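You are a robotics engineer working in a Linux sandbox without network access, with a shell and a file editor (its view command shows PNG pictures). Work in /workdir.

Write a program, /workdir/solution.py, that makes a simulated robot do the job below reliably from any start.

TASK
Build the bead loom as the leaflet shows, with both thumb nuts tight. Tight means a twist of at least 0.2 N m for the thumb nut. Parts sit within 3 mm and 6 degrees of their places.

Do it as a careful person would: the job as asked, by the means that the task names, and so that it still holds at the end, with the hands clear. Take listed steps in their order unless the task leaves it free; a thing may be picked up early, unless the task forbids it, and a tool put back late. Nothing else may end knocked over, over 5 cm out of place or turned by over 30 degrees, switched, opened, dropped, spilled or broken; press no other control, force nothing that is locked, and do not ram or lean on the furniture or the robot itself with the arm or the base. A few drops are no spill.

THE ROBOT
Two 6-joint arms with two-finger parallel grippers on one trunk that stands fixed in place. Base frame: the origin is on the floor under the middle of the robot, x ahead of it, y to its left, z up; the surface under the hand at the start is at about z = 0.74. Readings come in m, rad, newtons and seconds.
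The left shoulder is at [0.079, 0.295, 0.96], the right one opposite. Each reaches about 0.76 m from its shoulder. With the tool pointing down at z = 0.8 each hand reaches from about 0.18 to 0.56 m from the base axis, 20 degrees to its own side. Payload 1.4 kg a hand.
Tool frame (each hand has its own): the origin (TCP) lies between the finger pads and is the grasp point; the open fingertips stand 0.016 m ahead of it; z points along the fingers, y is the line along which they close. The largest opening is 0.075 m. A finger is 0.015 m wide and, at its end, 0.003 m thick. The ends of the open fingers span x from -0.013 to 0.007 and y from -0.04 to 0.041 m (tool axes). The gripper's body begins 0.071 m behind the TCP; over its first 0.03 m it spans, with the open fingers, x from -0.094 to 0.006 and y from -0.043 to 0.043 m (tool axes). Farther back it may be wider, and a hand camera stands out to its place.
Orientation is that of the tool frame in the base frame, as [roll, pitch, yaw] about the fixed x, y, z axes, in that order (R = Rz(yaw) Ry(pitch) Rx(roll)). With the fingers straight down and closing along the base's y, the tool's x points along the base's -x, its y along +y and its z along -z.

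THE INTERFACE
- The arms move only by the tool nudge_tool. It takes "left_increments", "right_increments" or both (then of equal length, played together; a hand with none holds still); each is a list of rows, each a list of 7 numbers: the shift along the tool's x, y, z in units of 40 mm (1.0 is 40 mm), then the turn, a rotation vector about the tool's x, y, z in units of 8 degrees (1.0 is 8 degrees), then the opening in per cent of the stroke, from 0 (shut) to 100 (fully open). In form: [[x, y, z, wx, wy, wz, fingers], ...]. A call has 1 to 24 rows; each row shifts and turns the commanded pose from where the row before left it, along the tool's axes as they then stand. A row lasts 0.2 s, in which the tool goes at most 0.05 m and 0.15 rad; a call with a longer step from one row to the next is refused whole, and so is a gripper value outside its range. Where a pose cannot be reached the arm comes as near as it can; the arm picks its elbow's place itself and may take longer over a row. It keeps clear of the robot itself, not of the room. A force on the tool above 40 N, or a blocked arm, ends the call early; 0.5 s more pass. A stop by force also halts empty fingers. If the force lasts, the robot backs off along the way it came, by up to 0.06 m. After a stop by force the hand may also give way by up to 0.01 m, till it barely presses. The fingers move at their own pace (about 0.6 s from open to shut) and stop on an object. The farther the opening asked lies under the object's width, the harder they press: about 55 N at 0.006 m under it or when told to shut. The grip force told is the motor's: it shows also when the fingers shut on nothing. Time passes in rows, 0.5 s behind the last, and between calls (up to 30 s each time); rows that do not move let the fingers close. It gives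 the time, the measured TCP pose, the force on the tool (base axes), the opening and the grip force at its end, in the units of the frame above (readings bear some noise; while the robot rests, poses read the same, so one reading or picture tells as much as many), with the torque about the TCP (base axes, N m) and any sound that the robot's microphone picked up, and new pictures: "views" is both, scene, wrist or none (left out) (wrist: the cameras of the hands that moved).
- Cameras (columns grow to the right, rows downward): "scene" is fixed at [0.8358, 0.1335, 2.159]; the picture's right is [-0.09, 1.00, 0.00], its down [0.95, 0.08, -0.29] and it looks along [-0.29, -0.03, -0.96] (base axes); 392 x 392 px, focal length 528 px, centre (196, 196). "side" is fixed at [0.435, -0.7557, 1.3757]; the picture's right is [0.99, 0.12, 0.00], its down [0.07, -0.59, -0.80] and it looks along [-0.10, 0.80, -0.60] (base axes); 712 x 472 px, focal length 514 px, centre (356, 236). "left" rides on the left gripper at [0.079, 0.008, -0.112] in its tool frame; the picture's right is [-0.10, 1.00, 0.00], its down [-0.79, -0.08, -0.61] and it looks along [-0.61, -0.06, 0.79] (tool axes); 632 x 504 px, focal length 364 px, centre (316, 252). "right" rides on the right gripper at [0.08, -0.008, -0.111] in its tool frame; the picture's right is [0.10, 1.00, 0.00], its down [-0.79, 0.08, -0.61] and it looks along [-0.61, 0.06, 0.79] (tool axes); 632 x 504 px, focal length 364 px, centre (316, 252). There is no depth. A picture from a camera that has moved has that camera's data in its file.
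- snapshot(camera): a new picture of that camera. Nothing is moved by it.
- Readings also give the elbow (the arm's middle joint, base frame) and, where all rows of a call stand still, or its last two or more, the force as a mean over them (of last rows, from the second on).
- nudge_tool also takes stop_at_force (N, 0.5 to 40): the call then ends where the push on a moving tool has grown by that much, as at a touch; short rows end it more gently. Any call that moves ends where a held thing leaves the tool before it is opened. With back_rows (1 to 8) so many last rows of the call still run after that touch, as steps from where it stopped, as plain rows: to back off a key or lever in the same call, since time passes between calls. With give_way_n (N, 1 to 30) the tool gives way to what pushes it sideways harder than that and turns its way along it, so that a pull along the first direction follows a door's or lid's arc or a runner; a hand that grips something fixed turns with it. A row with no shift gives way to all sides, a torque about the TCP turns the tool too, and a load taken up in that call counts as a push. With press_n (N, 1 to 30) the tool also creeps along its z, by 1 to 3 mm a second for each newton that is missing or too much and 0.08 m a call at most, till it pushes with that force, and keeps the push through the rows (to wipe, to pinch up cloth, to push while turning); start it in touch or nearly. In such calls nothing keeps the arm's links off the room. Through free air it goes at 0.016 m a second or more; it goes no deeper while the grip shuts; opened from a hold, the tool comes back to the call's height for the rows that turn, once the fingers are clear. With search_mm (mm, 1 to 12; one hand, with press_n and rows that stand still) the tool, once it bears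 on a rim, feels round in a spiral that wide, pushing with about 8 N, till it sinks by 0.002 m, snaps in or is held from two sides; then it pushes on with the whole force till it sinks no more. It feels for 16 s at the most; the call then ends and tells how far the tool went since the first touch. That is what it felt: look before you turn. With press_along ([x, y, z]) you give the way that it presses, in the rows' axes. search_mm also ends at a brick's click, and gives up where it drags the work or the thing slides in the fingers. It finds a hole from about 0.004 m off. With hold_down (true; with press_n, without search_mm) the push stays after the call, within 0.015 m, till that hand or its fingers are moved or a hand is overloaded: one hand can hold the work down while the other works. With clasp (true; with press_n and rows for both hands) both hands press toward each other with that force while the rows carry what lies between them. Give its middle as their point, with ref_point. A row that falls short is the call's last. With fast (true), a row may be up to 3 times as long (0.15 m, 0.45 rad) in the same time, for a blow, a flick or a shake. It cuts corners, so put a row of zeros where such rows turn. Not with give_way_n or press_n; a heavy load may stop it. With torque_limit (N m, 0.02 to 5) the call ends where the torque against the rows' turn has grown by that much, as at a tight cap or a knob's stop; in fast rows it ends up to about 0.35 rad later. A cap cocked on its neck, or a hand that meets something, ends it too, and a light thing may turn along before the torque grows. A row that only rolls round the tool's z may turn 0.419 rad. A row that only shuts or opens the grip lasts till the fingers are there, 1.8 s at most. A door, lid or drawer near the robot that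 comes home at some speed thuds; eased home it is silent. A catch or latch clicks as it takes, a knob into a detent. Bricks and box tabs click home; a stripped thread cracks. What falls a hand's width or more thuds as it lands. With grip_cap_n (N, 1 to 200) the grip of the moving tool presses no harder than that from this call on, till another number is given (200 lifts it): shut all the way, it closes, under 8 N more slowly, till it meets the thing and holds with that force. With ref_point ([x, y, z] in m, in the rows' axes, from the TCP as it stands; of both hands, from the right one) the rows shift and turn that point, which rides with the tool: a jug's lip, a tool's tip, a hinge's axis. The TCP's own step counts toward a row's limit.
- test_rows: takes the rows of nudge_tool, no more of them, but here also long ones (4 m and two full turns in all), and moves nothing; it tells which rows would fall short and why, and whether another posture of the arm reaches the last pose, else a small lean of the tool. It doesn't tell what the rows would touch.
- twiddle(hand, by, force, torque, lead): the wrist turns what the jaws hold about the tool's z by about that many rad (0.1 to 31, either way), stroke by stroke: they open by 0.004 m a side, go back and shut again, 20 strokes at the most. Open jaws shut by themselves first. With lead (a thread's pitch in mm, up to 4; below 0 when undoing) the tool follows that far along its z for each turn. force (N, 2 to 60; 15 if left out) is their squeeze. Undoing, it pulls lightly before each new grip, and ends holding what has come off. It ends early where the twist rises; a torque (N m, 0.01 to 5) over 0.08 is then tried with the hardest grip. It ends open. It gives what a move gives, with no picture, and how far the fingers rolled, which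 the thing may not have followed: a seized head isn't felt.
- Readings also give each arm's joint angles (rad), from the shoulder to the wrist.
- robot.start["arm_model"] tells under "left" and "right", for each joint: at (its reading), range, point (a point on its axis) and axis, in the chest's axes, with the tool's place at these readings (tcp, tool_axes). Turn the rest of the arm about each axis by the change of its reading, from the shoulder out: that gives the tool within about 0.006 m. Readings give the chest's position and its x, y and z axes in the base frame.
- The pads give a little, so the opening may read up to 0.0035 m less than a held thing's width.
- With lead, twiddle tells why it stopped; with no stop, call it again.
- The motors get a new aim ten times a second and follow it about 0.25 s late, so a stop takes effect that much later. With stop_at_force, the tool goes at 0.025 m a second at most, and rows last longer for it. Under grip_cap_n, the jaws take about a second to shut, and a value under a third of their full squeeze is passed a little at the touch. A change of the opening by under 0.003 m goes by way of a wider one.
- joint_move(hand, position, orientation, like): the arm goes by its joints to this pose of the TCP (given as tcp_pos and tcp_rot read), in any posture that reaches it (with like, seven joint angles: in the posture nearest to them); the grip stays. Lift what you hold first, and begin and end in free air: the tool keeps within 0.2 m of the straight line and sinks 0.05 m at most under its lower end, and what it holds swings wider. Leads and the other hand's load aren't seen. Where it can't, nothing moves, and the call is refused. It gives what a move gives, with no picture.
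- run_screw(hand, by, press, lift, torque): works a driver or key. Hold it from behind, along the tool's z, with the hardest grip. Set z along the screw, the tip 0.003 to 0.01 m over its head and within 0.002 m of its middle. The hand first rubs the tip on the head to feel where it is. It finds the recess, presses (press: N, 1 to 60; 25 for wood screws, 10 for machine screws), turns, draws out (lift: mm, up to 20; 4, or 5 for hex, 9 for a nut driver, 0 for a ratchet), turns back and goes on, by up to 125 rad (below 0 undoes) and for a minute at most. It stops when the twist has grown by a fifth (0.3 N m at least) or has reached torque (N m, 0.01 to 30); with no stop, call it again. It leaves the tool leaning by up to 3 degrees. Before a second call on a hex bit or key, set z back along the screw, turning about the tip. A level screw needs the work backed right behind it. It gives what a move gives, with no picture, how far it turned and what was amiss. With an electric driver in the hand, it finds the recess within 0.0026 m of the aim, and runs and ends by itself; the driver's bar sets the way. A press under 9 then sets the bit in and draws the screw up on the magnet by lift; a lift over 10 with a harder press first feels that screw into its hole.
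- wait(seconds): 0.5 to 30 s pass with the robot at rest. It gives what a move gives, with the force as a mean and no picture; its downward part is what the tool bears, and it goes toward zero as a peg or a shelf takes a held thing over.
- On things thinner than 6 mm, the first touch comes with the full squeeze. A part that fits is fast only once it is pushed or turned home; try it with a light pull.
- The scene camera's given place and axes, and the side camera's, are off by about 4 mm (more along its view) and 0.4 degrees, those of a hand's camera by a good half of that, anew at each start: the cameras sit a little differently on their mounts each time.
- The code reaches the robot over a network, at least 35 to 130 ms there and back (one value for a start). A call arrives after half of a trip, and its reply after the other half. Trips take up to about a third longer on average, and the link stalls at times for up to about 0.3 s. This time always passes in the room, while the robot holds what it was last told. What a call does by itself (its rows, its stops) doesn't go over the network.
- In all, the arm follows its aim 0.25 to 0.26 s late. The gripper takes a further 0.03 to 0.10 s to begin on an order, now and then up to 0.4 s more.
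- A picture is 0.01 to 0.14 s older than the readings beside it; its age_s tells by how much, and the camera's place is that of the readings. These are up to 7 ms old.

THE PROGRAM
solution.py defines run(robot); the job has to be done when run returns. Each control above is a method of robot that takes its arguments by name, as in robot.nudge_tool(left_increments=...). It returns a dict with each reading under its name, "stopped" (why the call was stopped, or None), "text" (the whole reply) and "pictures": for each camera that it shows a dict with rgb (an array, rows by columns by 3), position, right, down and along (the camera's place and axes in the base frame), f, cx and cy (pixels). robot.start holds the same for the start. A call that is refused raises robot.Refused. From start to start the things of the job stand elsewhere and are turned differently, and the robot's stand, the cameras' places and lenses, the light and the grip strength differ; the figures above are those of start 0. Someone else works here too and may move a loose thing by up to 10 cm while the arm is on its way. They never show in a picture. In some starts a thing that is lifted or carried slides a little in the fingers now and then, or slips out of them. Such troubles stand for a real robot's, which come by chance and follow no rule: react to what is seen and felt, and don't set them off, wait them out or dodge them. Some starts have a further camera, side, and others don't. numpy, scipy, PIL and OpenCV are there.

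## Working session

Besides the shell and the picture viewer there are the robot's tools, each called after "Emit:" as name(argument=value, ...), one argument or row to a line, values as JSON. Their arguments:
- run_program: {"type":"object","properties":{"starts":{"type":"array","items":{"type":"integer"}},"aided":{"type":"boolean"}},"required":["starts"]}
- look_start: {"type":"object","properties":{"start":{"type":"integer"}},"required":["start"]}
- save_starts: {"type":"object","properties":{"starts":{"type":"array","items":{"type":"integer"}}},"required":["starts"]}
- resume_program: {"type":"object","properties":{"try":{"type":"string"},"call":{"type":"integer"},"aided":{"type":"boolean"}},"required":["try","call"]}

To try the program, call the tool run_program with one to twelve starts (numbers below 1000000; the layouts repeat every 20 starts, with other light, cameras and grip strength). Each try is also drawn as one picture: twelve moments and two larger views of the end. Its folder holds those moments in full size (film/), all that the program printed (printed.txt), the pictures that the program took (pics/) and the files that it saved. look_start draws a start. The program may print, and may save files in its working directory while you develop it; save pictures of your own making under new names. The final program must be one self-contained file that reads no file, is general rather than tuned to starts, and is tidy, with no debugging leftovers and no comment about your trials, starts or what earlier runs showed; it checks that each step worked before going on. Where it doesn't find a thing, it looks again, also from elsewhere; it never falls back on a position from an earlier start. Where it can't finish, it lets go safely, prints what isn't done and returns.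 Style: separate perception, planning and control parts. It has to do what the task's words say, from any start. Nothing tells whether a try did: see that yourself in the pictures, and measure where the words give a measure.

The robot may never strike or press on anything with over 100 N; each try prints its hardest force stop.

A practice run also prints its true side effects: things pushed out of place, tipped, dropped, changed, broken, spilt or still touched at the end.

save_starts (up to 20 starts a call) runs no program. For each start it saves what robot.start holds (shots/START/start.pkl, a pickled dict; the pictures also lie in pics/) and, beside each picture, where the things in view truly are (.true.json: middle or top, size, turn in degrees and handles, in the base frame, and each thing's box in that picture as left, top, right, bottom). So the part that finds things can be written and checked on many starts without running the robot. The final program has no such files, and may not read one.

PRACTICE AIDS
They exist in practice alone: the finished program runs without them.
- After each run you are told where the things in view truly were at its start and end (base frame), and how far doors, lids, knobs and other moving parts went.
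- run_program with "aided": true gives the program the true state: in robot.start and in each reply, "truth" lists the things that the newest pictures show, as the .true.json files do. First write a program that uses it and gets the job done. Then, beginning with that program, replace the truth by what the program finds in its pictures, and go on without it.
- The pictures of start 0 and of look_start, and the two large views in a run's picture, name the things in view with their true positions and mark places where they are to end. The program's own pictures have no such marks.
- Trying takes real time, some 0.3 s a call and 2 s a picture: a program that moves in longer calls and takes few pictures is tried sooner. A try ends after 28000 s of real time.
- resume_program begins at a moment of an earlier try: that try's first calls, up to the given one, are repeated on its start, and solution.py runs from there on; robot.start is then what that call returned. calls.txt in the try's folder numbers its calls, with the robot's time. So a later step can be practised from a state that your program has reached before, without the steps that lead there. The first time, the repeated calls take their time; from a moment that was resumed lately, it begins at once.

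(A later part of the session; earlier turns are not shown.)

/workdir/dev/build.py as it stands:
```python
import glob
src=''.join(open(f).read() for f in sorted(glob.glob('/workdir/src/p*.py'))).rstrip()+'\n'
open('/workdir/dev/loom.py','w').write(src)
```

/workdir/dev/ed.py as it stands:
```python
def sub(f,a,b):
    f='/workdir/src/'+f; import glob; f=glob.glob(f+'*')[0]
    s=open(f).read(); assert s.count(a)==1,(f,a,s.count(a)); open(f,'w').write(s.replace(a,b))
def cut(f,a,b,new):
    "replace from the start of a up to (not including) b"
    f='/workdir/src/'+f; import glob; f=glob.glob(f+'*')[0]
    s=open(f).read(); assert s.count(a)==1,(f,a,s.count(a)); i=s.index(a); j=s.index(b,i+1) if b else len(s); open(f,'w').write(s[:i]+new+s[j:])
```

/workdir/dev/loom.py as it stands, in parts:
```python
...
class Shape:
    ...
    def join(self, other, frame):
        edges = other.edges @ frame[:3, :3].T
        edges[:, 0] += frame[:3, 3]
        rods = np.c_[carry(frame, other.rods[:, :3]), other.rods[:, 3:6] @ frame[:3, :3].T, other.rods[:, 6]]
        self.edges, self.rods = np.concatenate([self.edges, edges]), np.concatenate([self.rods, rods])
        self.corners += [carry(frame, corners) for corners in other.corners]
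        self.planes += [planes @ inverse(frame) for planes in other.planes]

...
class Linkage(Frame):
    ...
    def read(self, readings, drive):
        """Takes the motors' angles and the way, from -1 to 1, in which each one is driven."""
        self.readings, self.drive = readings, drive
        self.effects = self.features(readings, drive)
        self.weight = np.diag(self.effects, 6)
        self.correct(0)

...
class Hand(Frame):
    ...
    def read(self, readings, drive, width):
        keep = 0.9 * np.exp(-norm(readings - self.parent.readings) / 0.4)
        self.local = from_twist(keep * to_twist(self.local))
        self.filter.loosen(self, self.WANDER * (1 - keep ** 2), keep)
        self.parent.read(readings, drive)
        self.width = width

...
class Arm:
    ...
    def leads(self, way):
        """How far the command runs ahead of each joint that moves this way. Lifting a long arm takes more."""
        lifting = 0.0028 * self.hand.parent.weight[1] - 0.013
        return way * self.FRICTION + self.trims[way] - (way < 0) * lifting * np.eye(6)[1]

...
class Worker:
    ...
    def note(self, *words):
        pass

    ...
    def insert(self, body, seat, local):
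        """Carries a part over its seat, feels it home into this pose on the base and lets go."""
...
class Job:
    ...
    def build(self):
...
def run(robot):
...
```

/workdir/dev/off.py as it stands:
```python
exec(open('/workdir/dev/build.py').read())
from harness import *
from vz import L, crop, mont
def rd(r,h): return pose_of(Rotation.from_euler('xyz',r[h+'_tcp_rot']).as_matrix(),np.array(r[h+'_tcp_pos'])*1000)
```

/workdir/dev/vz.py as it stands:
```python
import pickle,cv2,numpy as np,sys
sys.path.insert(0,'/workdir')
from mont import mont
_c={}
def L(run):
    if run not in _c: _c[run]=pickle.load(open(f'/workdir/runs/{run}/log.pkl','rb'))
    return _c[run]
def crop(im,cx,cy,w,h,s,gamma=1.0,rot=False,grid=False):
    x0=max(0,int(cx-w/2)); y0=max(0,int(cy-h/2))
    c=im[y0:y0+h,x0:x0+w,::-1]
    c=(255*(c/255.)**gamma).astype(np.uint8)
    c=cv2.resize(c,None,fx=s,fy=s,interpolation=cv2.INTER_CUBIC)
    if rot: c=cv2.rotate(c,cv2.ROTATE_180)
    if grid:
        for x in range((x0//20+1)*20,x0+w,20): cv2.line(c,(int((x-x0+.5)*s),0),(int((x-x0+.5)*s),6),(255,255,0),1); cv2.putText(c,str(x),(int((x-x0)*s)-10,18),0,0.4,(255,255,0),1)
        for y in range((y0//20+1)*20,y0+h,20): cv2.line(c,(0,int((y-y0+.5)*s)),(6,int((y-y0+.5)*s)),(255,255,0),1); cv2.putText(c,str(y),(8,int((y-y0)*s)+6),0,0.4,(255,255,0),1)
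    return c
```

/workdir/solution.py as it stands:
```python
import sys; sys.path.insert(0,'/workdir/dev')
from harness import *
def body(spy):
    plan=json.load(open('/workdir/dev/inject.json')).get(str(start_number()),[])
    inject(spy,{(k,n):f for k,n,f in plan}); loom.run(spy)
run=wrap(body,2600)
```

```bash
cd /workdir; cat src/p7_arm.py; sed -n 1,230p src/p8_job.py
```

```text
# ==================================================================================================
# Control: one soft arm
# ==================================================================================================

class Trouble(Exception):
    """A step did not work as planned."""


class Arm:
    """Moves an arm along joint paths, with its command ahead of each joint by that joint's friction."""

    FRICTION = np.array([7, 18, 14, 14, 13, 13]) / 1000
    RUN_UP = np.array([12, 12, 12, 15, 15, 15]) / 1000
    STIFFNESS = np.array([80, 80, 80, 10, 10, 10]) * 1000

    def __init__(self, robot, hand):
        self.robot, self.hand, self.name = robot, hand, hand.name
        self.trims = {way: np.zeros(6) for way in (1, -1)}
        self.opening, self.calls = FULL_OPENING, 0
        self.read(robot.start)

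    def read(self, reply, command=None):
        """Takes in the robot's reply to a command. Where that is not known, the readings stand in for it."""
        rotation = Rotation.from_euler("xyz", reply[self.name + "_tcp_rot"]).as_matrix()
        tool = pose_of(rotation, np.array(reply[self.name + "_tcp_pos"]) * 1000)
        self.reply, self.readings = reply, joint_angles(self.hand.side, tool)
        self.command = self.readings if command is None else command
        self.drive = np.clip((self.command - self.readings) / self.FRICTION, -1, 1)
        self.hand.read(self.readings, self.drive, 1000 * reply[self.name + "_width"])

    def twist(self):
        """The torque about the vertical that the motors feel against a clockwise turn, in N m."""
        return self.reply[self.name + "_wrist_torque"][2]

    def leads(self, way):
        """How far the command runs ahead of each joint that moves this way. Lifting a long arm takes more."""
        lifting = 0.0028 * self.hand.parent.weight[1] - 0.013
        return way * self.FRICTION + self.trims[way] - (way < 0) * lifting * np.eye(6)[1]

    def jump(self, q):
        """A move by the robot's own planner, if it agrees, after which the command is known exactly."""
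        pose = tool_pose(self.hand.side, q)
        with suppress(self.robot.Refused):
            reply = self.robot.joint_move(hand=self.name, position=(pose[:3, 3] / 1000).tolist(),
                                          orientation=Rotation.from_matrix(pose[:3, :3]).as_euler("xyz").tolist(),
                                          like=np.insert(q, 2, 0).tolist())
            self.calls = 0
            self.read(reply, q)

    def reset(self):
        """Sets the command anew, since the robot's drifts from it with every call."""
        self.jump(self.command)

    def rows(self, commands, stride):
        rows, pose = [], tool_pose(self.hand.side, self.command)
        for command in commands:
            goal = tool_pose(self.hand.side, command)
            twist = to_twist(inverse(pose) @ goal)
            for step in between(pose, goal, 1 + int(max(norm(twist[:3]) / 48, norm(twist[3:]) / 0.145) / stride)):
                twist, pose = to_twist(inverse(pose) @ step), step
                rows.append([*twist[:3] / 40, *twist[3:] / (8 * DEG), 100 * self.opening / FULL_OPENING])
        return np.array(rows).tolist()

    def play(self, commands, look=False, **options):
        """Sends joint commands, one set a row. If the robot halts, the command is set anew where it stands."""
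        if not np.isfinite(commands).all():
            raise Trouble(f"the {self.name} arm is too short")
        rows = self.rows(commands, 3 if options.get("fast") else 1)
        for start in range(0, len(rows), 24):
            options[self.name + "_increments"] = rows[start:start + 24]
            try:
                reply = self.robot.nudge_tool(views="wrist" if look and start + 24 >= len(rows) else "none", **options)
            except self.robot.Refused as refusal:
                reply = self.robot.wait(seconds=0.5) | {"stopped": str(refusal)}
            if reply["stopped"] or "out of reach" in reply["text"]:
                self.read(reply)
                self.reset()
                raise Trouble(reply["stopped"] or f"the {self.name} arm fell short")
        self.calls += 1
        self.read(reply, commands[-1])

    def follow(self, path, look=False, opening=None, push=0.0, rest=1, **options):
        """Sets the fingers, passes through joint readings, one set a row, and rests at the last.

        All the way the joints bear down on what the tool touches with push newtons.
        """
        pause = [] if opening is None else [self.command]
        self.opening = self.opening if opening is None else opening
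        links = self.hand.parent.links
        load = -push * np.r_[Z, np.cross(links[-1][:3, 3], Z)] @ joint_twists(self.hand.side, links) / self.STIFFNESS
        steps = np.diff([self.readings, *path], axis=0)
        way = np.where(np.abs(steps) > 0.0008, np.sign(steps), np.clip(load / 0.004, -1, 1))
        commands = path + load + (self.leads(1) * (1 + way) + self.leads(-1) * (1 - way)) / 2
        self.play([*pause, *commands, *[commands[-1]] * rest], look, **options)

    def through(self, poses):
        return np.array([self.hand.readings_at(pose, self.drive) for pose in poses])

    def glide(self, goal, pace=5.0, look=False, push=0.0):
        """Moves the tool straight to the goal, by pace millimetres a row."""
        count = 1 + int(separation(self.hand.pose, goal, 50) / pace)
        self.follow(self.through(between(self.hand.pose, goal, count)), look, push=push)

    def withdraw(self, distance, look=False):
        """Draws the fingers straight up and off, or as far as the arm can stretch."""
        goal = shift(*upward(self.hand.pose) * distance) @ self.hand.pose
        self.glide(within_reach(self.hand, goal), 8, look)

    def settle(self, goal, start):
        """Comes to the goal by way of the start, with every joint in steady motion, and looks."""
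        first = self.hand.readings_at(within_reach(self.hand, start))
        way = np.where(self.hand.readings_at(goal) > first, 1, -1)
        last = self.hand.readings_at(goal, way)
        if not np.isfinite(last).all():
            raise Trouble(f"the {self.name} arm is too short")
        first = last - way * np.maximum(way * (last - first), self.RUN_UP)
        back = np.linspace(self.readings, first, 3 + int(np.abs(first - self.readings).max() / 0.03))[1:]
        self.follow(np.vstack([back, np.linspace(first, last, 4)[1:]]), look=True)
        for sign, trims in self.trims.items():
            trims[:] = np.clip(trims + 0.5 * (way == sign) * np.clip(last - self.readings, -0.01, 0.01), -0.009, 0.009)

    def wiggle(self, centre, radius, heading, push):
        """Bears down and rubs to and fro through the centre, so that a part on a rim finds its hole."""
        rows = np.arange(1, 25)
        angles, offsets = (heading + 60 * ((rows - 1) // 8)) * DEG, radius * np.sin(rows * np.pi / 4)
        poses = [shift(offset * np.cos(angle), offset * np.sin(angle)) @ centre for offset, angle in zip(offsets, angles)]
        self.follow(np.array([self.hand.readings_at(pose) for pose in poses[:-2] + [centre]]), look=True, push=push)

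    def relax(self):
        """Takes all load off the joints."""
        self.follow(np.array([self.readings]))

    def set_opening(self, opening, look=False, **options):
        self.opening = float(np.clip(opening, 0, FULL_OPENING))
        self.play([self.command] * 2, look, **options)


# ==================================================================================================
# Control: looking, picking, inserting and tightening
# ==================================================================================================

class Worker:
    """The skills of both arms. Each one checks its result and raises Trouble if it did not work."""

    SEATED = 2.4
    TIGHT, STALLED = 0.52, 0.40  # torque readings in N m, which include the wrist's friction

    def __init__(self, robot):
        self.robot, self.world = robot, World()
        self.base, self.turned = self.world.base, Counter()
        self.arms = {hand: Arm(robot, hand) for hand in self.world.hands.values()}
        picture = robot.start["pictures"]["scene"]
        axes = np.transpose([picture["right"], picture["down"], picture["along"]])
        place = pose_of(Rotation.from_matrix(axes).as_matrix(), np.array(picture["position"]) * 1000)
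        self.scene = Frame(self.world.filter, None, place, spread(6, 6, 10, 0.6, 0.6, 0.6))

    def note(self, *words):
        pass

    def view(self, arm):
        pictures = arm.reply["pictures"] or self.robot.snapshot(camera=arm.name)["pictures"]
        return View(pictures[arm.name], arm.hand.camera)

    def see(self, arm, first=(), sure=()):
        """Updates the world from the arm's newest picture. The bodies in sure must not be missed in it."""
        matches = self.world.observe(self.view(arm), first)
        for body in sure:
            match = matches.get(body)
            if not body.known or match and match.count > 30 and match.score < World.GOOD_FIT:
                if body.parent is not arm.hand:
                    self.doubt(body, matches)
                raise Trouble(f"the {body.kind.name} is not where it was")
        return matches

    def doubt(self, body, matches):
        """Gives up the place of a body that did not show, or that of its holder if that did not either."""
        holder = matches.get(body.parent)
        (body.parent if body.parent and not (holder and holder.score > World.SURE_FIT) else body).lose()

    def travel(self, arm, goal, look=True):
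        if arm.calls > 4:
            arm.reset()
        arm.follow(route(self.world, arm.hand, goal), look)

    def park(self, arm):
        goal = parking_pose(arm.hand.side)
        if norm(arm.hand.pose[:3, 3] - goal[:3, 3]) > 45:
            self.travel(arm, goal, look=False)

    def use(self, hand):
        """The hand's arm, after the other one has made room."""
        for other, arm in self.arms.items():
            if other is not hand:
                self.park(arm)
        return self.arms[hand]

    def check_grip(self, arm):
        """Gives up a part that has left the fingers."""
        for body in self.world.held(arm.hand):
            if arm.opening > 0 or arm.hand.width < 4:
                body.lose()

    def look_from(self, hand, lookout, first=(), calibrate=False):
        """Looks at the table from a pose, also for what is missing there. Returns the matches."""
        arm = self.use(hand)
        arm.opening = arm.opening if self.world.held(hand) else FULL_OPENING
        try:
            self.travel(arm, lookout)
        except Trouble:
            self.check_grip(arm)
        if calibrate:
            self.world.calibrate(self.view(arm))
        matches = self.see(arm, first)
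        Search(self.world, self.view(arm)).discover(body for body in self.world.missing() if not body.handled)
        return matches

    def look_from_above(self):
        """Looks for the large things with the fixed camera."""
        view = View(self.robot.snapshot(camera="scene")["pictures"]["scene"], self.scene)
        Search(self.world, view).discover([body for body in self.world.missing() if body.kind in (BASE, LEAFLET)])

    def survey(self):
        """Clears the view, then looks over the whole table, which also calibrates the arms."""
        for hand in sorted(self.arms, key=lambda hand: -hand.side * hand.pose[1, 3]):
            self.arms[hand].jump(joint_angles(hand.side, parking_pose(hand.side)))
        self.look_from_above()
        for hand in self.arms:
            for index, lookout in enumerate(lookouts(hand, LOOKOUTS)):
                self.look_from(hand, lookout, calibrate=index == 0)

    def search(self, body):
        """Looks for a missing body around its last place, if it had one, and then all over the table."""
        last = body.pose
        hint, may_have_fallen = np.r_[last[:2, 3], TABLE], body.kind in STANCES and last[2, 3] > 0
        views = [(hand, lookout) for hand in self.arms for lookout in lookouts(hand, LOOKOUTS + MORE_LOOKOUTS)]
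        views.sort(key=lambda view: off_centre(view[1], hint))
        for hand, lookout in close_views(self.world, hint) + views[:6] + sorted(views[6:], key=lambda view: view[0].side):
            self.look_from(hand, lookout)
            if may_have_fallen and not body.found and Sweep(self.world, self.view(self.arms[hand])).spot(body):
                self.confirm(body, hand.camera.pose[:3, 3])
            if body.found:
                return
        body.local = last
        for arm in self.arms.values():
            self.park(arm)
        self.look_from_above()

    def confirm(self, body, eye):
        """Looks at a find from another side than that eye's, and gives it up if it does not show there."""
        middle = carry(body.pose, body.kind.middle)
        views = [(hand, lookout) for hand, lookout in close_views(self.world, middle)
                 if unit(carry(lookout, CAMERA_PLACE) - middle) @ unit(eye - middle) < np.cos(15 * DEG)]
        for hand, lookout in views:
            match = self.look_from(hand, lookout, [body]).get(body)
            if match and match.count > 30:
                return None if match.score > World.GOOD_FIT else body.lose()

    def inspect(self, bodies):
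        """Looks at parts on the base from several sides, and gives up those that do not show."""
        scores = {body: [] for body in bodies}
        for hand, lookout in close_views(self.world, self.base.pose[:3, 3] + 40 * Z):
            for body, match in self.look_from(hand, lookout, [self.base, *bodies]).items():
                if body in scores and match and match.count > 30:
                    scores[body].append(match.score)
            self.note("inspect", [(body.kind.name, np.round(found, 2).tolist()) for body, found in scores.items()])
            if all(max(found, default=0) > World.SURE_FIT for found in scores.values()):
                break
        for body, found in scores.items():
            if max(found, default=1) < World.GOOD_FIT:
                body.lose()

    def aim_at(self, arm, goal, run_up, point, tolerance, bodies):
        """Brings the tool to goal(), as seen, until a point of its frame is within tolerance sideways."""
        for attempt in range(5):
            arm.settle(goal(), shift(*run_up) @ goal())
            self.see(arm, bodies, bodies)
            miss = carry(arm.hand.pose, point) - carry(goal(), point)
            turned = norm(to_twist(inverse(goal()) @ arm.hand.pose)[3:])
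            self.note("aim", miss, turned / DEG)
            if norm(miss[:2]) < tolerance * (1 + 0.2 * attempt) and abs(miss[2]) < 3 and turned < 1.5 * DEG:
                break

    def grip(self, plan):
        """Shuts the fingers on a part."""
        arm, body, grasp = self.use(plan.hand), plan.body, plan.grasp
        bodies = [body.parent, body] if body.parent else [body]
        way, planned = upward(body.pose @ grasp.tool), body.pose

        def above(height):
            return shift(*way * height) @ body.pose @ grasp.tool

        arm.opening = min(grasp.width + 2 * plan.gap, FULL_OPENING)
        self.travel(arm, within_reach(arm.hand, above(grasp.depth + 35)))
        self.see(arm, bodies, [body])
        if norm(carry(planned, body.kind.hull) - carry(body.pose, body.kind.hull)).max() > 18:
            raise Trouble(f"the {body.kind.name} has moved")
        self.aim_at(arm, lambda: above(grasp.depth + 5), 10 * way, 8 * Z, 1.5, bodies)
        arm.glide(above(0), look=True)
        self.see(arm, bodies)
        miss = (arm.hand.pose - above(0))[:3, 3]
        if norm(miss) > 2.5:
            arm.glide(above(0), look=True)
            self.see(arm, bodies)
        self.note("at grasp", miss, (arm.hand.pose - above(0))[:3, 3])
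        arm.relax()
        arm.set_opening(0, grip_cap_n=200)
        if abs(arm.hand.width - grasp.width + 1) > 3.5:
            raise Trouble(f"the fingers closed to {arm.hand.width:.0f} mm on a {body.kind.name}")

    def pick(self, plan):
        arm, body = self.arms[plan.hand], plan.body
        self.grip(plan)
        self.world.take(body, arm.hand)
        arm.glide(shift(z=22) @ arm.hand.pose, look=True)
        self.see(arm, [body], [body])
        self.note("in hand", to_twist(plan.grasp.tool @ body.local) * [1, 1, 1, 57, 57, 57], arm.hand.width)

    def put_down(self, body, pose):
        """Lays a part on the table."""
        arm = self.use(body.parent)
        self.travel(arm, within_reach(arm.hand, shift(z=25) @ pose @ inverse(body.local)))
        self.see(arm, [body])
        tool = pose @ inverse(body.local)
        arm.glide(shift(z=-3) @ tool, 3, push=1.0)
        arm.relax()
        arm.set_opening(arm.hand.width + 12)
        body.put_on_table(shift(*(arm.hand.pose - tool)[:2, 3]) @ pose)
        arm.withdraw(30, look=True)
        self.see(arm, [body], [body])

    def drag(self, plan, goal):
        """Slides the base by its pegs."""
        arm, base = self.arms[plan.hand], self.base
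        self.grip(plan)
        hold = inverse(base.pose) @ arm.hand.pose
        for pose in between(base.pose, goal, 1 + int(separation(base.pose, goal, 150) / 50)):
            arm.glide(pose @ hold, 3, look=True)
            base.put_on_table(levelled(arm.hand.pose @ inverse(hold)))
            self.see(arm, [base], [base])
            self.note("dragged", to_twist(inverse(pose) @ base.pose) * [1, 1, 1, 57, 57, 57], arm.reply.get("truth"))
        arm.relax()
        arm.set_opening(FULL_OPENING)
        arm.withdraw(35, look=True)
        self.see(arm, [base], [base])

    def rake(self, plan):
        """Draws a part nearer with the tips of the shut fingers, after which it has to be found anew."""
        arm, body = self.use(plan.hand), plan.body
        local = inverse(body.pose) @ plan.tool

        def above(height):
            return shift(z=height) @ body.pose @ local

        arm.opening = 0
        self.travel(arm, within_reach(arm.hand, above(40)))
        self.see(arm, [body], [body])
        self.aim_at(arm, lambda: above(12), 10 * Z, 16 * Z, 2.0, [body])
        arm.glide(above(-2), 3, push=1.5)
        self.note("rake from", (arm.hand.pose - above(0))[:3, 3])
        arm.glide(shift(*plan.pull) @ above(-3), 4, look=True, push=1.5)
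        self.note("rake to", (arm.hand.pose - above(0))[:3, 3])
        body.local = shift(*plan.pull) @ body.pose
        body.lose()
        self.see(arm)
        arm.withdraw(40)

    def insert(self, body, seat, local):
```

```bash
cd /workdir; sed -n 231,520p src/p8_job.py; cat dev/harness.py
```

```text
        """Carries a part over its seat, feels it home into this pose on the base and lets go."""
        arm, base = self.use(body.parent), self.base

        def above(height):
            return base.pose @ shift(z=height) @ local @ inverse(body.local)

        def height():
            self.see(arm, [base, body])
            self.note("at", to_twist(inverse(base.pose @ local) @ body.pose) * [1, 1, 1, 57, 57, 57])
            return (body.pose - base.pose @ local)[2, 3]

        inward = base.pose[:3, 0] * -np.sign(local[0, 3]) * (8 if body.kind is BAR else 0)
        self.travel(arm, within_reach(arm.hand, shift(*2 * inward) @ above(seat.depth + 20)))
        self.see(arm, [base, body], [base, body])
        tip = carry(body.local, Z * (-TENON if body.kind is CHEEK else 0))
        for _ in range(3):
            self.aim_at(arm, lambda: above(seat.depth + 3.5), 10 * Z + inward, tip, 1.1, [base, body])
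            if self.sink(arm, above, height, seat.depth):
                break
            arm.glide(above(seat.depth + 8))
        else:
            raise Trouble(f"the {body.kind.name} does not go into its place")
        arm.relax()
        arm.set_opening(arm.hand.width + 9)
        self.world.seat(body, base, local)
        arm.withdraw(30, look=True)
        self.see(arm, [base, body], [body])
        self.note("seated", to_twist(inverse(base.pose @ local) @ body.pose) * [1, 1, 1, 57, 57, 57])
        if not is_seated(self.world, body, seat):
            body.put_on_things(body.pose)
            raise Trouble(f"the {body.kind.name} sits askew")

    def sink(self, arm, above, height, depth):
        """Lowers a part from over its first touch, wiggling where it catches. Tells whether it is seated."""
        now, stuck = depth + 3.5, 0
        for _ in range(11):
            before = now
            if stuck:
                self.note("wiggle")
                arm.wiggle(above(now), 1 + 2.5 * stuck, 30 * stuck, 2.5)
                now = height()
                stuck = (stuck + 1) * (now > before - 2.5)
            else:
                goal = max(depth - 5.5 if now > depth - 2 else now - 14, -2)
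                arm.glide(above(goal), 4, look=True, push=1.0 * (goal < 0 and now < depth - 2))
                now = height()
                stuck = int(now > max(goal, 0) + 3 or now > before - 1.5)
            if now < (min(2 * self.SEATED, depth / 3) if stuck > 1 else self.SEATED):
                return True
            if stuck > 3:
                break
        return False

    def tighten(self, nut, seat):
        """Runs a nut down with light strokes, in which the fingers slip once it is snug, then tightens it."""
        base, local = self.base, shift(z=-THREAD) @ seat.local
        strokes = choose_strokes(self.world, nut, base.pose @ local)
        if not strokes:
            raise Trouble("no hand has room to turn the nut")
        hand, tilt, headings = strokes
        arm, first, middle, last = self.use(hand), headings[0], headings[len(headings) // 2], headings[-1]
        self.note("strokes", hand.name, tilt, first, last)

        def at(heading):
            return nut_tool(base.pose @ local, heading, tilt)

        def swing(start, end, lifts=(0,), **options):
            angles = start + (end - start) * eased(2 + int(abs(end - start) / 14))
            poses = [shift(z=lift) @ at(start) for lift in lifts[1:]] + [shift(z=lifts[-1]) @ at(a) for a in angles]
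            arm.follow(np.array([hand.readings_at(pose) for pose in poses]), rest=2, fast=True, **options)

        arm.opening = NUT_OPENING
        self.travel(arm, within_reach(hand, shift(z=40) @ at(middle)))
        self.see(arm, [base, nut], [base, nut])
        self.aim_at(arm, lambda: shift(z=NUT_LIFT) @ at(middle), 10 * Z, 8 * Z, 1.5, [base])
        heading, snug = middle, False
        for stroke in range(int(4000 / (first - last))):
            lifts = np.linspace(0, NUT_LIFT, 4)[0 if stroke else -1:]
            swing(heading, first, lifts, look=True, opening=NUT_OPENING)
            self.see(arm, [base], [base])
            if arm.calls > 16:
                arm.reset()
            miss = (hand.pose - shift(z=NUT_LIFT) @ at(first))[:3, 3]
            arm.glide(at(first), 7)
            self.note("stroke", self.turned[nut], miss, (hand.pose - at(first))[:3, 3], arm.reply.get("truth"))
            if snug or self.turned[nut] > 360 * THREAD - 60 and stroke % 2 == 0:
                heading, snug = self.wrench(arm, at, first, last), False
                if heading is None:
                    break
            else:
                try:
                    swing(first, last, opening=0, grip_cap_n=8)
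                    snug = arm.twist() > 0.15
                except Trouble:
                    snug = True
                heading = min(headings, key=lambda angle: norm(to_twist(inverse(at(angle)) @ hand.pose)[3:]))
                self.note("   end", heading, (hand.pose - at(heading))[:3, 3], arm.twist() * 100, hand.width)
                if abs(hand.width - 25.5) > 3.5:
                    raise Trouble("the fingers lost the nut")
            self.turned[nut] += first - (heading or last)
            nut.put(base, shift(z=max(0, THREAD - self.turned[nut] / 360)) @ local,
                    spread(0.3, 0.3, 1.5, 0.5, 0.5, 0), spread(0, 0, 3, 0, 0, 0))
        else:
            raise Trouble("the nut does not get tight")
        arm.relax()
        arm.set_opening(NUT_OPENING)
        nut.put(base, local, spread(0.3, 0.3, 1, 0.5, 0.5, 0), spread(0, 0, 3, 0, 0, 0))
        arm.withdraw(30, look=True)
        self.see(arm, [base, nut])
        self.note("nut at", (nut.pose - base.pose @ local)[:3, 3], arm.reply.get("truth"))

    def wrench(self, arm, at, heading, last):
        """Turns the nut by small steps with a hard grip. Returns None once it is tight, else the heading reached."""
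        arm.relax()
        arm.set_opening(0, grip_cap_n=200)
        if abs(arm.hand.width - 25) > 3.5:
            raise Trouble("the fingers missed the nut")
        before, twists = self.base.pose, [0.0]
        while heading > last:
            heading -= 10 if twists[-1] < 0.25 else 4
            arm.follow(np.array([arm.hand.readings_at(at(heading))]), look=twists[-1] > 0.3, push=2.0, rest=2)
            twists.append(arm.twist())
            if twists[-2] > 0.3:
                self.see(arm, [self.base])
            spun = -to_twist(inverse(before) @ self.base.pose)[5] / DEG
            self.note("step", heading, twists[-1] * 100, spun, arm.reply.get("truth"))
            if sum(twists[-2:]) / 2 > (self.STALLED if spun > 3 else self.TIGHT) or spun > 8:
                return None
        arm.relax()
        return heading


# ==================================================================================================
# The job
# ==================================================================================================

class Job:
    """Goes through the steps of the leaflet, and sets each one right before going on."""

    ATTEMPTS, REMOTE, AWKWARD = 10, 612, 7

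    def __init__(self, robot):
        self.worker = Worker(robot)
        self.world, self.seats, self.parts, self.tight = self.worker.world, [], {}, set()
        self.setbacks, self.vain_searches, self.shifts, self.insertions = (Counter() for _ in range(4))

    def is_filled(self, index):
        return index in self.parts and self.parts[index].parent is self.world.base

    def is_done(self, index):
        return self.is_filled(index) and (self.seats[index].kind is not NUT or self.parts[index] in self.tight)

    def undone(self):
        return [index for index in range(len(self.seats)) if not self.is_done(index)]

    def locate(self, bodies):
        """Looks for all that is missing, and harder for these bodies if none is known. Returns the known ones."""
        for body in self.world.missing():
            needed = not any(part.known for part in bodies) and any(body in (part, part.parent) for part in bodies)
            if not body.found and self.vain_searches[body] < (3 if needed else 1):
                self.worker.search(body)
                self.vain_searches[body] += not body.found
        if not any(body.known for body in bodies):
            raise Trouble(f"the {bodies[0].kind.name} is nowhere to be seen")
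        return [body for body in bodies if body.known]

    def draw_base_near(self):
        base = self.world.base
        if remoteness(base.pose) > self.REMOTE and self.shifts[base] < 4 and (drag := choose_drag(self.world)):
            self.shifts[base] += 1
            self.worker.note("drag", drag[0].hand.name, drag[0].cost, drag[1][:2])
            self.worker.drag(*drag)

    def fetch(self, spare, empty):
        """Takes a part for the first of the empty seats. One that lies awkwardly is only put in a better place."""
        part, plan = choose_pick(self.world, spare, empty[:len(spare)], self.setbacks)
        cost, stage = plan.cost if plan else np.inf, None
        if cost > self.AWKWARD and self.shifts[part] < 3:
            picks = pick_plans(self.world, part).values()
            remote = all(pick.cost > {BAR: self.AWKWARD, NUT: 20}.get(part.kind, np.inf) for pick in picks)
            if remote and part.kind in (BAR, NUT) and (rake := choose_rake(self.world, part)):
                self.shifts[part] += 1
                self.worker.note("rake", part.kind.name, cost, rake.hand.name, rake.cost, rake.pull)
                return self.worker.rake(rake)
            staged = choose_stage(self.world, part, picks, empty[0])
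            if staged and staged.cost + self.AWKWARD < cost:
                plan, stage = staged.plan, staged.pose
                self.shifts[part] += 1
        if not plan:
            raise Trouble(f"the {part.kind.name} cannot be brought to its place")
        self.worker.note("plan", part.kind.name, plan.hand.name, plan.cost, plan.gap, plan.grasp.width)
        self.setbacks[plan.key] += 0.6
        self.insertions[part] = 0
        self.worker.pick(plan)
        if stage is not None:
            self.worker.note("stage", stage[:3, 3])
            self.worker.put_down(part, stage)

    def lay_aside(self, part, seat=None):
        """Puts a part from a hand on the table, if it can be, so that it may be taken to the seat from there."""
        grasp = Grasp(inverse(part.local), part.parent.width, 0, 0)
        staged = choose_stage(self.world, part, [Plan(0, part.parent, part, grasp, 6, None)], seat)
        if staged:
            self.worker.put_down(part, staged.pose)

    def fill(self, index):
        """Brings a seat nearer to being filled: by taking a part, by moving one, or by putting it in."""
        seat, world = self.seats[index], self.world
        self.locate([world.base])
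        spare = self.locate([body for body in world.bodies if body.kind is seat.kind and body.parent is not world.base])
        self.parts = {k: body for k, body in self.parts.items() if self.is_filled(k)}
        for body in spare:
            if not body.parent and is_seated(world, body, seat):
                self.parts[index] = body
                return world.seat(body, world.base, inverse(world.base.pose) @ body.pose)
        for body in world.in_hands():
            if body not in spare:
                self.lay_aside(body)
        if not world.in_hands():
            self.draw_base_near()
            empty = [other for k, other in enumerate(self.seats) if other.kind is seat.kind and k not in self.parts]
            self.fetch(spare, empty)
        for part in set(world.in_hands()) & set(spare):
            local = choose_place(world, part, seat)
            self.insertions[part] += 1
            if local is None or self.insertions[part] % 3 == 0:
                self.lay_aside(part, seat)
            else:
                self.parts[index] = part
                self.worker.insert(part, seat, local)

    def step(self, index):
        if not self.is_filled(index):
            self.fill(index)
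        if self.is_filled(index) and not self.is_done(index):
            self.locate([self.world.base])
            self.worker.tighten(self.parts[index], self.seats[index])
            self.tight.add(self.parts[index])
        if not self.undone():
            self.worker.inspect([part for part in self.parts.values() if part.kind in (ROLLER, REED, TEAL, RED)])

    def recover(self):
        """Finds out which hands still hold a part, opens the others and raises them all."""
        for hand, arm in self.worker.arms.items():
            self.worker.check_grip(arm)
            if hand.pose[2, 3] < TABLE + 130:
                arm.relax()
                if not self.world.held(hand):
                    arm.set_opening(hand.width + 10 * (arm.opening == 0))
                arm.withdraw(45)

    def build(self):
        self.worker.survey()
        self.locate([self.world.base])
        self.world.mark_borders()
        self.seats, attempts, shaken = seats(self.world.base.pose), Counter(), False
        while self.undone() and attempts[index := self.undone()[0]] < self.ATTEMPTS:
            attempts[index] += 1
            try:
                if shaken:
                    self.recover()
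                shaken = True
                self.step(index)
                shaken = False
                self.worker.note("done", index)
            except Trouble as trouble:
                self.worker.note("TROUBLE", trouble)
                print(f"Setback: {trouble}.")

    def finish(self):
        """Lets go of everything, moves the hands clear and reports."""
        with suppress(Trouble):
            self.recover()
            for part in self.world.in_hands():
                self.lay_aside(part)
        for arm in self.worker.arms.values():
            with suppress(Trouble):
                self.worker.park(arm)
        undone = [self.seats[index].kind.name for index in self.undone()] if self.seats else ["everything"]
        print("Not done: " + ", ".join(undone) if undone else "The loom is built and both nuts are tight.")


def run(robot):
    job = Job(robot)
    try:
        job.build()
    except Trouble as trouble:
        print(f"Giving up: {trouble}.")
    finally:
        job.finish()
import os; os.environ['OMP_NUM_THREADS']='1'; os.environ['OPENBLAS_NUM_THREADS']='1'
import sys; sys.path.insert(0,'/workdir/dev'); sys.path.insert(0,'/workdir')
import loom, json, time, pickle, traceback, re, copy
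from loom import *
import models
cv2.setNumThreads(1)
np.set_printoptions(precision=1,suppress=True,linewidth=200)
KINDS={k.name:k for k in vars(loom).values() if isinstance(k,Kind)}
def mm(M): M=M.copy(); M[:3,3]*=1000; return M
def truth(s):
    th=json.load(open(f'/workdir/shots/{s%20}/pics/000_scene.true.json'))['things']
    out=[(n,mm(M)) for n,M in models.truth_poses(th)]
    sp=[t['name'].replace(' thread','') for t in th if 'spool' in t['name']]
    return [(sp.pop(0) if n=='spool' else n,M) for n,M in out]
def overlay(w,view,s=1,jaws=False):
    im=cv2.resize(np.clip(view.image[:,:,::-1],0,255).astype(np.uint8),None,fx=s,fy=s,interpolation=cv2.INTER_CUBIC)
    back=inverse(view.camera.pose)
    items=[(b.kind.shape,b.pose,w.solids(view,b.pose,b.kind,[b])) for b in w.bodies if b.known]
    if jaws: items.append((Hand.JAWS,view.camera.parent.pose,[]))
    for sh,P,so in items:
        for p in view.samples(sh,back@P,so).pixels: cv2.circle(im,tuple(int(v) for v in ((p+.5)*s-.5)*16),16 if s>1.5 else 10,(0,255,0),-1,cv2.LINE_AA,4)
    return im
class Watchdog(BaseException): pass
class Spy:
    "wraps the robot: logs every call"
    def __init__(s,robot,limit): s.r=robot; s.start=robot.start; s.Refused=robot.Refused; s.n=0; s.log=[]; s.out=open('log.txt','w',buffering=1); s.clock=0; s.limit=limit; s.troubles=0
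    def say(s,*a):
        f=lambda x:'%.2f'%x if isinstance(x,float) else '' if x is None else [(t['name'][-4:],t['centre'],t['yaw']) for t in x if 'base' in t['name'] or 'nut' in t['name'] and t['centre'][2]>.77] if isinstance(x,list) and x and isinstance(x[0],dict) else x
        print('[%d %.0fs]'%(s.n,s.clock),*map(f,a),file=s.out)
    def __getattr__(s,name):
        if name.startswith('__'): raise AttributeError(name)
        def call(**k):
            if s.clock>s.limit or os.path.exists('/workdir/STOP'): raise Watchdog()
            try: r=getattr(s.r,name)(**k)
            except s.Refused as e: s.say('!! refused',name,e); raise
            s.n+=1; s.clock=r.get('clock',s.clock)
            s.log.append((s.n,name,k,{a:b for a,b in r.items() if a!='pictures'}))
            t=r['text']; odd=[l for l in t.split('\n') if not re.match(r'^(clock|left_|right_|chest|truth|left joints|right joints)',l) and l.strip()]
            if r.get('stopped') or re.search('short|reach|meet|sound|heard|click|thud',t): s.say('!!',name,'|',' '.join(odd)[:300])
            return r
        return call
def init_truth(w,s):
    tr=truth(s)
    for b in w.bodies:
        if not b.parent and b.kind is not LEAFLET:
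            i=[n for n,M in tr].index(b.kind.name); b.put_on_table(tr.pop(i)[1])
def instrument(spy):
    os.makedirs('ov',exist_ok=True); spy.views=[]; spy.moves=[]
    Worker.note=lambda self,*a: spy.say(*a)
    observe=World.observe
    def observe2(self,view,first=()):
        hand=view.camera.parent; before=hand.pose; m=observe(self,view,first)
        cv2.imwrite('ov/%03d.jpg'%spy.n,overlay(self,view,1.5),[1,80])
        spy.say('   see',hand.name[0],' '.join('%s %.2f/%d'%(b.kind.name[:5],m[b].score,m[b].count) if m.get(b) else b.kind.name[:5]+' -' for b in first),'| bad:',' '.join('%s %.2f/%d'%(b.kind.name[:5],x.score,x.count) for b,x in m.items() if x and x.score<.55 and b not in first),'| hand',to_twist(inverse(before)@hand.pose)[:3])
        spy.views.append((spy.n,hand.name,hand.parent.readings,hand.parent.drive,hand.pose,hand.camera.pose,[(b.kind.name,b.pose) for b in self.bodies if b.known],hand.width))
        return m
    World.observe=observe2
    put,lose=Body.put_on_table,Body.lose
    def put2(self,pose): put(self,pose); spy.say('found',self.kind.name,pose[:3,3],np.degrees(np.arctan2(pose[1,0],pose[0,0])))
    def lose2(self): lose(self); spy.say('LOST',self.kind.name,self.pose[:3,3])
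    Body.put_on_table,Body.lose=put2,lose2
    spot=Sweep.spot
    def spot2(self,body):
        t=time.process_time(); r=spot(self,body); key=body.kind.name
        tr=[(x['centre'],x['yaw'],x['tilt']) for c in spy.log[-1:] for x in c[3].get('truth') or [] if key in x['name'] or key.replace(' ',' thread ') in x['name']]
        spy.say('SWEEP',key,'%.1fs'%(time.process_time()-t),*((carry(body.pose,body.kind.middle),'z',body.pose[:3,2],'x',body.pose[:3,0]) if r else ('-',)),str(tr))
        if r: cv2.imwrite('ov/%03d.jpg'%spy.n,overlay(self.world,self.view,1.5),[1,80])
        return r
    Sweep.spot=spot2
    play=Arm.play
    def play2(self,commands,*a,**k):
        q0,c0=self.readings,self.command; play(self,commands,*a,**k)
        spy.moves.append((spy.n,self.name,sys._getframe(2).f_code.co_name,q0,c0,np.array(commands),self.readings,self.hand.width))
    Arm.play=play2
    step=Job.step
    def step2(self,i):
        checkpoint(self,spy); step(self,i)
    Job.step=step2
def checkpoint(job,spy):
    w=job.worker; r=w.robot; w.robot=None; rep={}
    for a in w.arms.values(): a.robot=None; rep[a]=a.reply; a.reply={**a.reply,'pictures':{}}
    class P(pickle.Pickler):
        def persistent_id(s,o): return o.name if isinstance(o,Kind) else None
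    P(open('ck_%03d.pkl'%spy.n,'wb')).dump(job)
    w.robot=r
    for a in w.arms.values(): a.robot=r; a.reply=rep[a]
def restore(path,spy):
    class U(pickle.Unpickler):
        def persistent_load(s,n): return KINDS[n]
    job=U(open(path,'rb')).load(); job.worker.robot=spy
    for a in job.worker.arms.values(): a.robot=spy
    return job
def start_number(): return int(re.search(r'start(\d+)',os.getcwd()).group(1))
def wrap(body,limit=1700):
    def run(robot):
        spy=Spy(robot,limit); instrument(spy); t=time.process_time()
        try: body(spy)
        except (Exception,Watchdog): spy.say(traceback.format_exc()); print(traceback.format_exc()[-300:])
        spy.say('cpu',time.process_time()-t)
        pickle.dump(dict(calls=spy.log,views=spy.views,moves=spy.moves),open('log.pkl','wb'))
    return run
def inject(spy,plan):
    "dev only: plan = {(kind name, nth travel with it): fraction of the route}; opens the fingers there to practise finding fallen parts"
    travel=Worker.travel; count=Counter()
    def travel2(self,arm,goal,look=True):
        held=self.world.held(arm.hand)
        if held:
            count[held[0].kind.name]+=1; f=plan.get((held[0].kind.name,count[held[0].kind.name]))
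            if f is not None:
                path=route(self.world,arm.hand,goal); arm.follow(path[:max(1,int(len(path)*f))])
                arm.reset(); arm.set_opening(arm.hand.width+12); arm.set_opening(0); spy.say('INJECT',held[0].kind.name,held[0].pose[:3,3])
                raise Trouble('the part left the hand')
        travel(self,arm,goal,look)
    Worker.travel=travel2
```

```bash
cd /workdir; cp solution.py dev/stub.py; cat > dev/final.py <<'E'
import re,subprocess,sys
subprocess.run([sys.executable,'/workdir/dev/build.py'])
s=open('/workdir/dev/loom.py').read()
s=s.replace("    def note(self, *words):\n        pass\n\n","")
s=''.join(l for l in s.splitlines(True) if '.note(' not in l and '# NOTE' not in l)
compile(s,'solution.py','exec')
open('/workdir/solution.py','w').write(s)
print(len(s.splitlines()),'lines; longest',max(map(len,s.splitlines())))
E
python dev/final.py; cat dev/t30.py; cat dev/sm.py; python -c "import pyflakes" 
```

```text
2074 lines; longest 126
from off import *
import glob
np.set_printoptions(precision=2)
rows=[]
for run in sorted(glob.glob('/workdir/runs/019*')+glob.glob('/workdir/runs/02[0-9]*')):
    if not os.path.exists(run+'/log.pkl'): continue
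    lg=L(run.split('/')[-1]); w=World(); last={'left':0,'right':0}; resets=[(c[0],c[2]['hand']) for c in lg['calls'] if c[1]=='joint_move']
    for n,h,fn,q0,c0,cm,q,wd in lg['moves']:
        if fn!='settle': continue
        way=np.sign(cm[-2]-cm[-4]); lk=w.hands[h].parent; lk.read(q,np.zeros(6))
        since=n-max([a for a,b in resets if b==h and a<n],default=0)
        rows.append((run[-11:],h,way,lk.weight.copy(),(cm[-1]-q)*1000,q,since))
pickle.dump(rows,open('/tmp/lag.pkl','wb'))
way,W,lag,Q=(np.array([r[i] for r in rows]) for i in(2,3,4,5)); print(len(rows))
for j in range(6):
    for s in(1,-1):
        m=way[:,j]==s
        if m.sum()<8: continue
        A=np.c_[np.ones(m.sum()),W[m,j]]; y=lag[m,j]; wt=np.ones(len(y))
        for _ in range(10):
            c=np.linalg.lstsq(A*wt[:,None],y*wt,rcond=None)[0]; r=y-A@c; wt=1/np.sqrt(1+(r/4)**2)
        print(j,s,m.sum(),'W %.2f..%.2f'%tuple(np.percentile(W[m,j],[1,99])),c,'res',np.percentile(r,[1,10,50,90,99]))
for j in(1,2,3,4):
    print('joint',j)
    edges=np.percentile(W[:,j],[0,3,10,30,50,70,90,97,100])
    for a,b in zip(edges,edges[1:]):
        print('  W %.2f..%.2f'%(a,b),*['%+d: n%d %.0f±%.0f'%(s,m.sum(),np.median(lag[m,j]),np.std(lag[m,j])) for s in(1,-1) for m in [(way[:,j]==s)&(W[:,j]>=a)&(W[:,j]<=b)] if m.sum()])
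import sys,re,glob
# one line per step: calls, seconds, aims, wiggles, troubles
for run in sorted(sum((glob.glob(f'/workdir/runs/{a}*') for a in sys.argv[1:]),[])):
    out=[];aims=wig=0;t0=0;tr=[];plan='';tw=''
    for l in open(run+'/log.txt'):
        m=re.match(r'\[(\d+) (\d+)s\] +(\S+) ?(.*)',l)
        if not m: continue
        n,t,k,rest=int(m[1]),int(m[2]),m[3],m[4]
        if k=='aim': aims+=1
        elif k=='wiggle': wig+=1
        elif k=='plan': plan=rest.split()[0][:3]+rest.split()[-4][0].upper()
        elif k=='step': tw=' T'+rest.split()[1].split('.')[0]+'/'+rest.split()[2][:3]
        elif k in('TROUBLE','LOST'): tr.append(f'<{n}:{"LOST " if k=="LOST" else ""}{rest.replace("the ","").replace("stopped in row","row")[:42].strip()}>')
        elif k=='done': out.append(f'{plan}@{n} {t-t0}s a{aims}'+(f' w{wig}' if wig else '')+tw+''.join(tr)); aims=wig=0;t0=t;tr=[];tw=''
    print(run.split('/')[-1],' | '.join(out),'||',plan,''.join(tr[:4]),f'end {n} {t}s')Traceback (most recent call last):
  File "<string>", line 1, in <module>
    import pyflakes
ModuleNotFoundError: No module named 'pyflakes'
```

```bash
cd /workdir/dev; python t30.py; cat off.py; cat ed.py
```

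```text
583
0 1 495 W 0.00..0.00 [6.76 0.  ] res [-6.23 -2.52 -0.07  2.69  4.47]
0 -1 88 W 0.00..0.00 [-6.62  0.  ] res [-4.63 -2.32 -0.01  2.26  3.23]
1 1 567 W 5.63..13.70 [4.95 1.54] res [-8.56 -4.32 -0.01  5.36 12.54]
1 -1 16 W 9.70..12.42 [-15.43  -1.58] res [-7.62 -4.36  0.03  2.08  3.5 ]
2 1 544 W 3.65..6.25 [12.61 -0.23] res [-18.5   -7.42   0.01   7.42  15.65]
2 -1 39 W 2.89..6.12 [-0.31 -3.83] res [-8.29 -5.39  0.37  6.74 12.06]
3 -1 583 W -0.29..1.69 [-11.52  -6.68] res [-13.08  -6.7    0.02   7.13  14.94]
4 1 459 W -0.38..0.48 [12.03 -9.74] res [-7.92 -4.01  0.08  4.31  7.49]
4 -1 124 W -0.37..0.27 [-11.31  -6.76] res [-7.04 -3.78 -0.07  3.2   5.94]
5 1 495 W -0.00..0.00 [10.99 -0.  ] res [-5.69 -3.45 -0.02  3.74  6.83]
5 -1 88 W -0.00..0.00 [-10.27   0.  ] res [-6.5  -3.28  0.09  3.03  4.76]
joint 1
  W 4.24..6.52 +1: n18 14±2
  W 6.52..7.84 +1: n41 16±3
  W 7.84..9.98 +1: n115 19±3 -1: n1 -29±0
  W 9.98..10.87 +1: n115 21±4 -1: n2 -34±0
  W 10.87..11.79 +1: n109 22±4 -1: n8 -33±3
  W 11.79..12.82 +1: n111 24±5 -1: n5 -33±3
  W 12.82..13.34 +1: n41 27±6
  W 13.34..13.94 +1: n18 26±5
joint 2
  W 2.86..3.85 +1: n12 10±3 -1: n6 -13±4
  W 3.85..4.54 +1: n35 11±3 -1: n6 -12±2
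  W 4.54..5.05 +1: n106 12±4 -1: n10 -21±3
  W 5.05..5.35 +1: n114 11±5 -1: n3 -25±5
  W 5.35..5.62 +1: n113 12±6 -1: n4 -20±8
  W 5.62..5.89 +1: n116 11±9
  W 5.89..6.19 +1: n31 9±11 -1: n10 -21±5
  W 6.19..6.41 +1: n18 9±8
joint 3
  W -0.89..-0.01 -1: n18 -10±4
  W -0.01..0.17 -1: n41 -14±4
  W 0.17..0.57 -1: n116 -13±4
  W 0.57..0.76 -1: n117 -15±6
  W 0.76..0.99 -1: n117 -17±6
  W 0.99..1.25 -1: n116 -20±7
  W 1.25..1.63 -1: n41 -20±6
  W 1.63..1.69 -1: n18 -29±7
joint 4
  W -0.58..-0.28 +1: n12 19±3 -1: n6 -9±4
  W -0.28..-0.15 +1: n37 15±3 -1: n4 -10±2
  W -0.15..-0.07 +1: n84 13±4 -1: n32 -10±3
  W -0.07..-0.02 +1: n90 12±3 -1: n27 -11±2
  W -0.02..0.04 +1: n92 11±3 -1: n25 -11±3
  W 0.04..0.18 +1: n95 11±2 -1: n21 -12±3
  W 0.18..0.25 +1: n36 11±3 -1: n5 -13±2
  W 0.25..0.49 +1: n14 12±3 -1: n4 -13±1
exec(open('/workdir/dev/build.py').read())
from harness import *
from vz import L, crop, mont
def rd(r,h): return pose_of(Rotation.from_euler('xyz',r[h+'_tcp_rot']).as_matrix(),np.array(r[h+'_tcp_pos'])*1000)
def sub(f,a,b):
    f='/workdir/src/'+f; import glob; f=glob.glob(f+'*')[0]
    s=open(f).read(); assert s.count(a)==1,(f,a,s.count(a)); open(f,'w').write(s.replace(a,b))
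def cut(f,a,b,new):
    "replace from the start of a up to (not including) b"
    f='/workdir/src/'+f; import glob; f=glob.glob(f+'*')[0]
    s=open(f).read(); assert s.count(a)==1,(f,a,s.count(a)); i=s.index(a); j=s.index(b,i+1) if b else len(s); open(f,'w').write(s[:i]+new+s[j:])
```

```bash
cd /workdir/dev; cat > /tmp/e.py <<'E'
import sys; sys.path.insert(0,'/workdir/dev')
from ed import *
cut('p7','    def leads(self, way):','    def jump','''    def leads(self, way):
        """How far the command runs ahead of each joint that moves this way. Lifting a weight takes more."""
        weight = self.hand.parent.weight
        return way * (self.LEAD + np.abs(weight) * (self.BEARING + self.LIFTING * (way * weight < 0))) + self.trims[way]

''')
sub('p7','''    RUN_UP =''','''    LEAD = np.array([6.7, 7, 11.5, 11.5, 11, 10.6]) / 1000
    BEARING, LIFTING = np.array([[0, 1.35, 0, 0, 0, 0], [0, 1, 1.7, 7, 12, 0]]) / 1000  # more lead for each N m
    RUN_UP =''')
sub('p7','-0.009, 0.009)','-0.013, 0.013)')
E
python /tmp/e.py; python final.py
```

```text
2076 lines; longest 126
```

Emit:
run_program(
  starts=[1000,1003],
)

```text
start 1000: the program ran to its end; ended at 986 s after 414 calls; force stops 0; side effects: none; picture: runs/024_start1000/film.png
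truly, at the start (base frame, m): loom base middle [0.484, 0.113, 0.766], turned -87.0 degrees; loom cheek middle [0.34, 0.316, 0.785], turned -28.0 degrees; loom cheek middle [0.318, 0.274, 0.785], turned -28.0 degrees; warp roller middle [0.477, 0.393, 0.76], turned -68.0 degrees; spring reed middle [0.496, 0.348, 0.76], turned -67.0 degrees; clamp bar middle [0.398, 0.493, 0.745], turned -55.0 degrees; teal thread spool middle [0.328, -0.241, 0.758], turned -130.0 degrees; loom cheek middle [0.388, -0.114, 0.785], turned -26.0 degrees; loom cheek middle [0.367, -0.157, 0.785], turned -26.0 degrees; warp roller middle [0.54, -0.146, 0.76], turned -113.0 degrees; spring reed middle [0.521, -0.191, 0.76], turned -113.0 degrees; clamp bar middle [0.444, -0.33, 0.745], turned 99.0 degrees; red thread spool middle [0.515, 0.507, 0.758], turned 176.0 degrees; thumb nut middle [0.593, 0.283, 0.747], turned -158.0 degrees; thumb nut middle [0.351, 0.13, 0.747], turned -156.0 degrees; cheek stand middle [0.337, 0.291, 0.748], turned -28.0 degrees
truly, at the end (base frame, m): loom base middle [0.481, 0.114, 0.766], turned -87.0 degrees; loom cheek middle [0.442, -0.004, 0.787], turned -87.0 degrees; loom cheek middle [0.431, 0.228, 0.787], turned 92.0 degrees; warp roller middle [0.474, 0.26, 0.792], turned -88.0 degrees; spring reed middle [0.475, 0.224, 0.819], turned -87.0 degrees; clamp bar middle [0.478, 0.196, 0.775], turned -87.0 degrees; teal thread spool middle [0.48, 0.139, 0.776], turned -97.0 degrees; loom cheek middle [0.521, 0.232, 0.787], turned 93.0 degrees; loom cheek middle [0.531, 0.0, 0.787], turned -87.0 degrees; warp roller middle [0.487, -0.032, 0.792], turned -87.0 degrees; spring reed middle [0.486, 0.004, 0.819], turned -87.0 degrees; clamp bar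 middle [0.485, 0.032, 0.775], turned 93.0 degrees; red thread spool middle [0.482, 0.09, 0.776], turned 89.0 degrees; thumb nut middle [0.478, 0.196, 0.787], turned 153.0 degrees; thumb nut middle [0.485, 0.032, 0.787], turned 170.0 degrees; cheek stand middle [0.337, 0.291, 0.748], turned -28.0 degrees
The loom is built and both nuts are tight.

start 1003: the program ran to its end; ended at 1081 s after 442 calls; force stops 0; side effects: none; picture: runs/024_start1003/film.png
truly, at the start (base frame, m): loom base middle [0.515, 0.041, 0.766], turned -90.0 degrees; loom cheek middle [0.432, 0.337, 0.785], turned -10.0 degrees; loom cheek middle [0.424, 0.289, 0.785], turned -10.0 degrees; warp roller middle [0.621, 0.316, 0.76], turned -93.0 degrees; spring reed middle [0.619, 0.268, 0.76], turned -93.0 degrees; clamp bar middle [0.473, 0.463, 0.745], turned 150.0 degrees; teal thread spool middle [0.519, -0.406, 0.758], turned 138.0 degrees; loom cheek middle [0.403, -0.196, 0.785], turned 31.0 degrees; loom cheek middle [0.427, -0.237, 0.785], turned 31.0 degrees; warp roller middle [0.567, -0.237, 0.76], turned -64.0 degrees; spring reed middle [0.588, -0.281, 0.76], turned -64.0 degrees; clamp bar middle [0.385, -0.366, 0.745], turned -164.0 degrees; red thread spool middle [0.714, 0.409, 0.758], turned 160.0 degrees; thumb nut middle [0.319, 0.356, 0.747], turned 161.0 degrees; thumb nut middle [0.653, -0.077, 0.747], turned -160.0 degrees; cheek stand middle [0.437, 0.311, 0.748], turned -10.0 degrees
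truly, at the end (base frame, m): loom base middle [0.511, 0.04, 0.766], turned -90.0 degrees; loom cheek middle [0.466, -0.076, 0.787], turned -90.0 degrees; loom cheek middle [0.556, -0.075, 0.787], turned -90.0 degrees; warp roller middle [0.51, 0.186, 0.792], turned -90.0 degrees; spring reed middle [0.51, 0.15, 0.819], turned -90.0 degrees; clamp bar middle [0.511, 0.123, 0.775], turned 90.0 degrees; teal thread spool middle [0.51, 0.064, 0.776], turned -162.0 degrees; loom cheek middle [0.556, 0.156, 0.787], turned 90.0 degrees; loom cheek middle [0.466, 0.156, 0.787], turned 89.0 degrees; warp roller middle [0.511, -0.106, 0.792], turned -90.0 degrees; spring reed middle [0.511, -0.069, 0.819], turned -90.0 degrees; clamp bar middle [0.51, -0.041, 0.775], turned -93.0 degrees; red thread spool middle [0.773, 0.406, 0.758], turned 159.0 degrees; thumb nut middle [0.511, -0.042, 0.787], turned 5.0 degrees; thumb nut middle [0.511, 0.122, 0.787], turned 166.0 degrees; cheek stand middle [0.437, 0.311, 0.748], turned -10.0 degrees
Setback: the red spool is not where it was.
Setback: the red spool cannot be brought to its place.
Setback: the red spool cannot be brought to its place.
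Setback: the red spool cannot be brought to its place.
Setback: the red spool cannot be brought to its place.
Setback: the red spool cannot be brought to its place.
Setback: the red spool cannot be brought to its place.
Setback: the red spool cannot be brought to its place.
Setback: the red spool cannot be brought to its place.
Setback: the red spool cannot be brought to its place.
Not done: red spool
```

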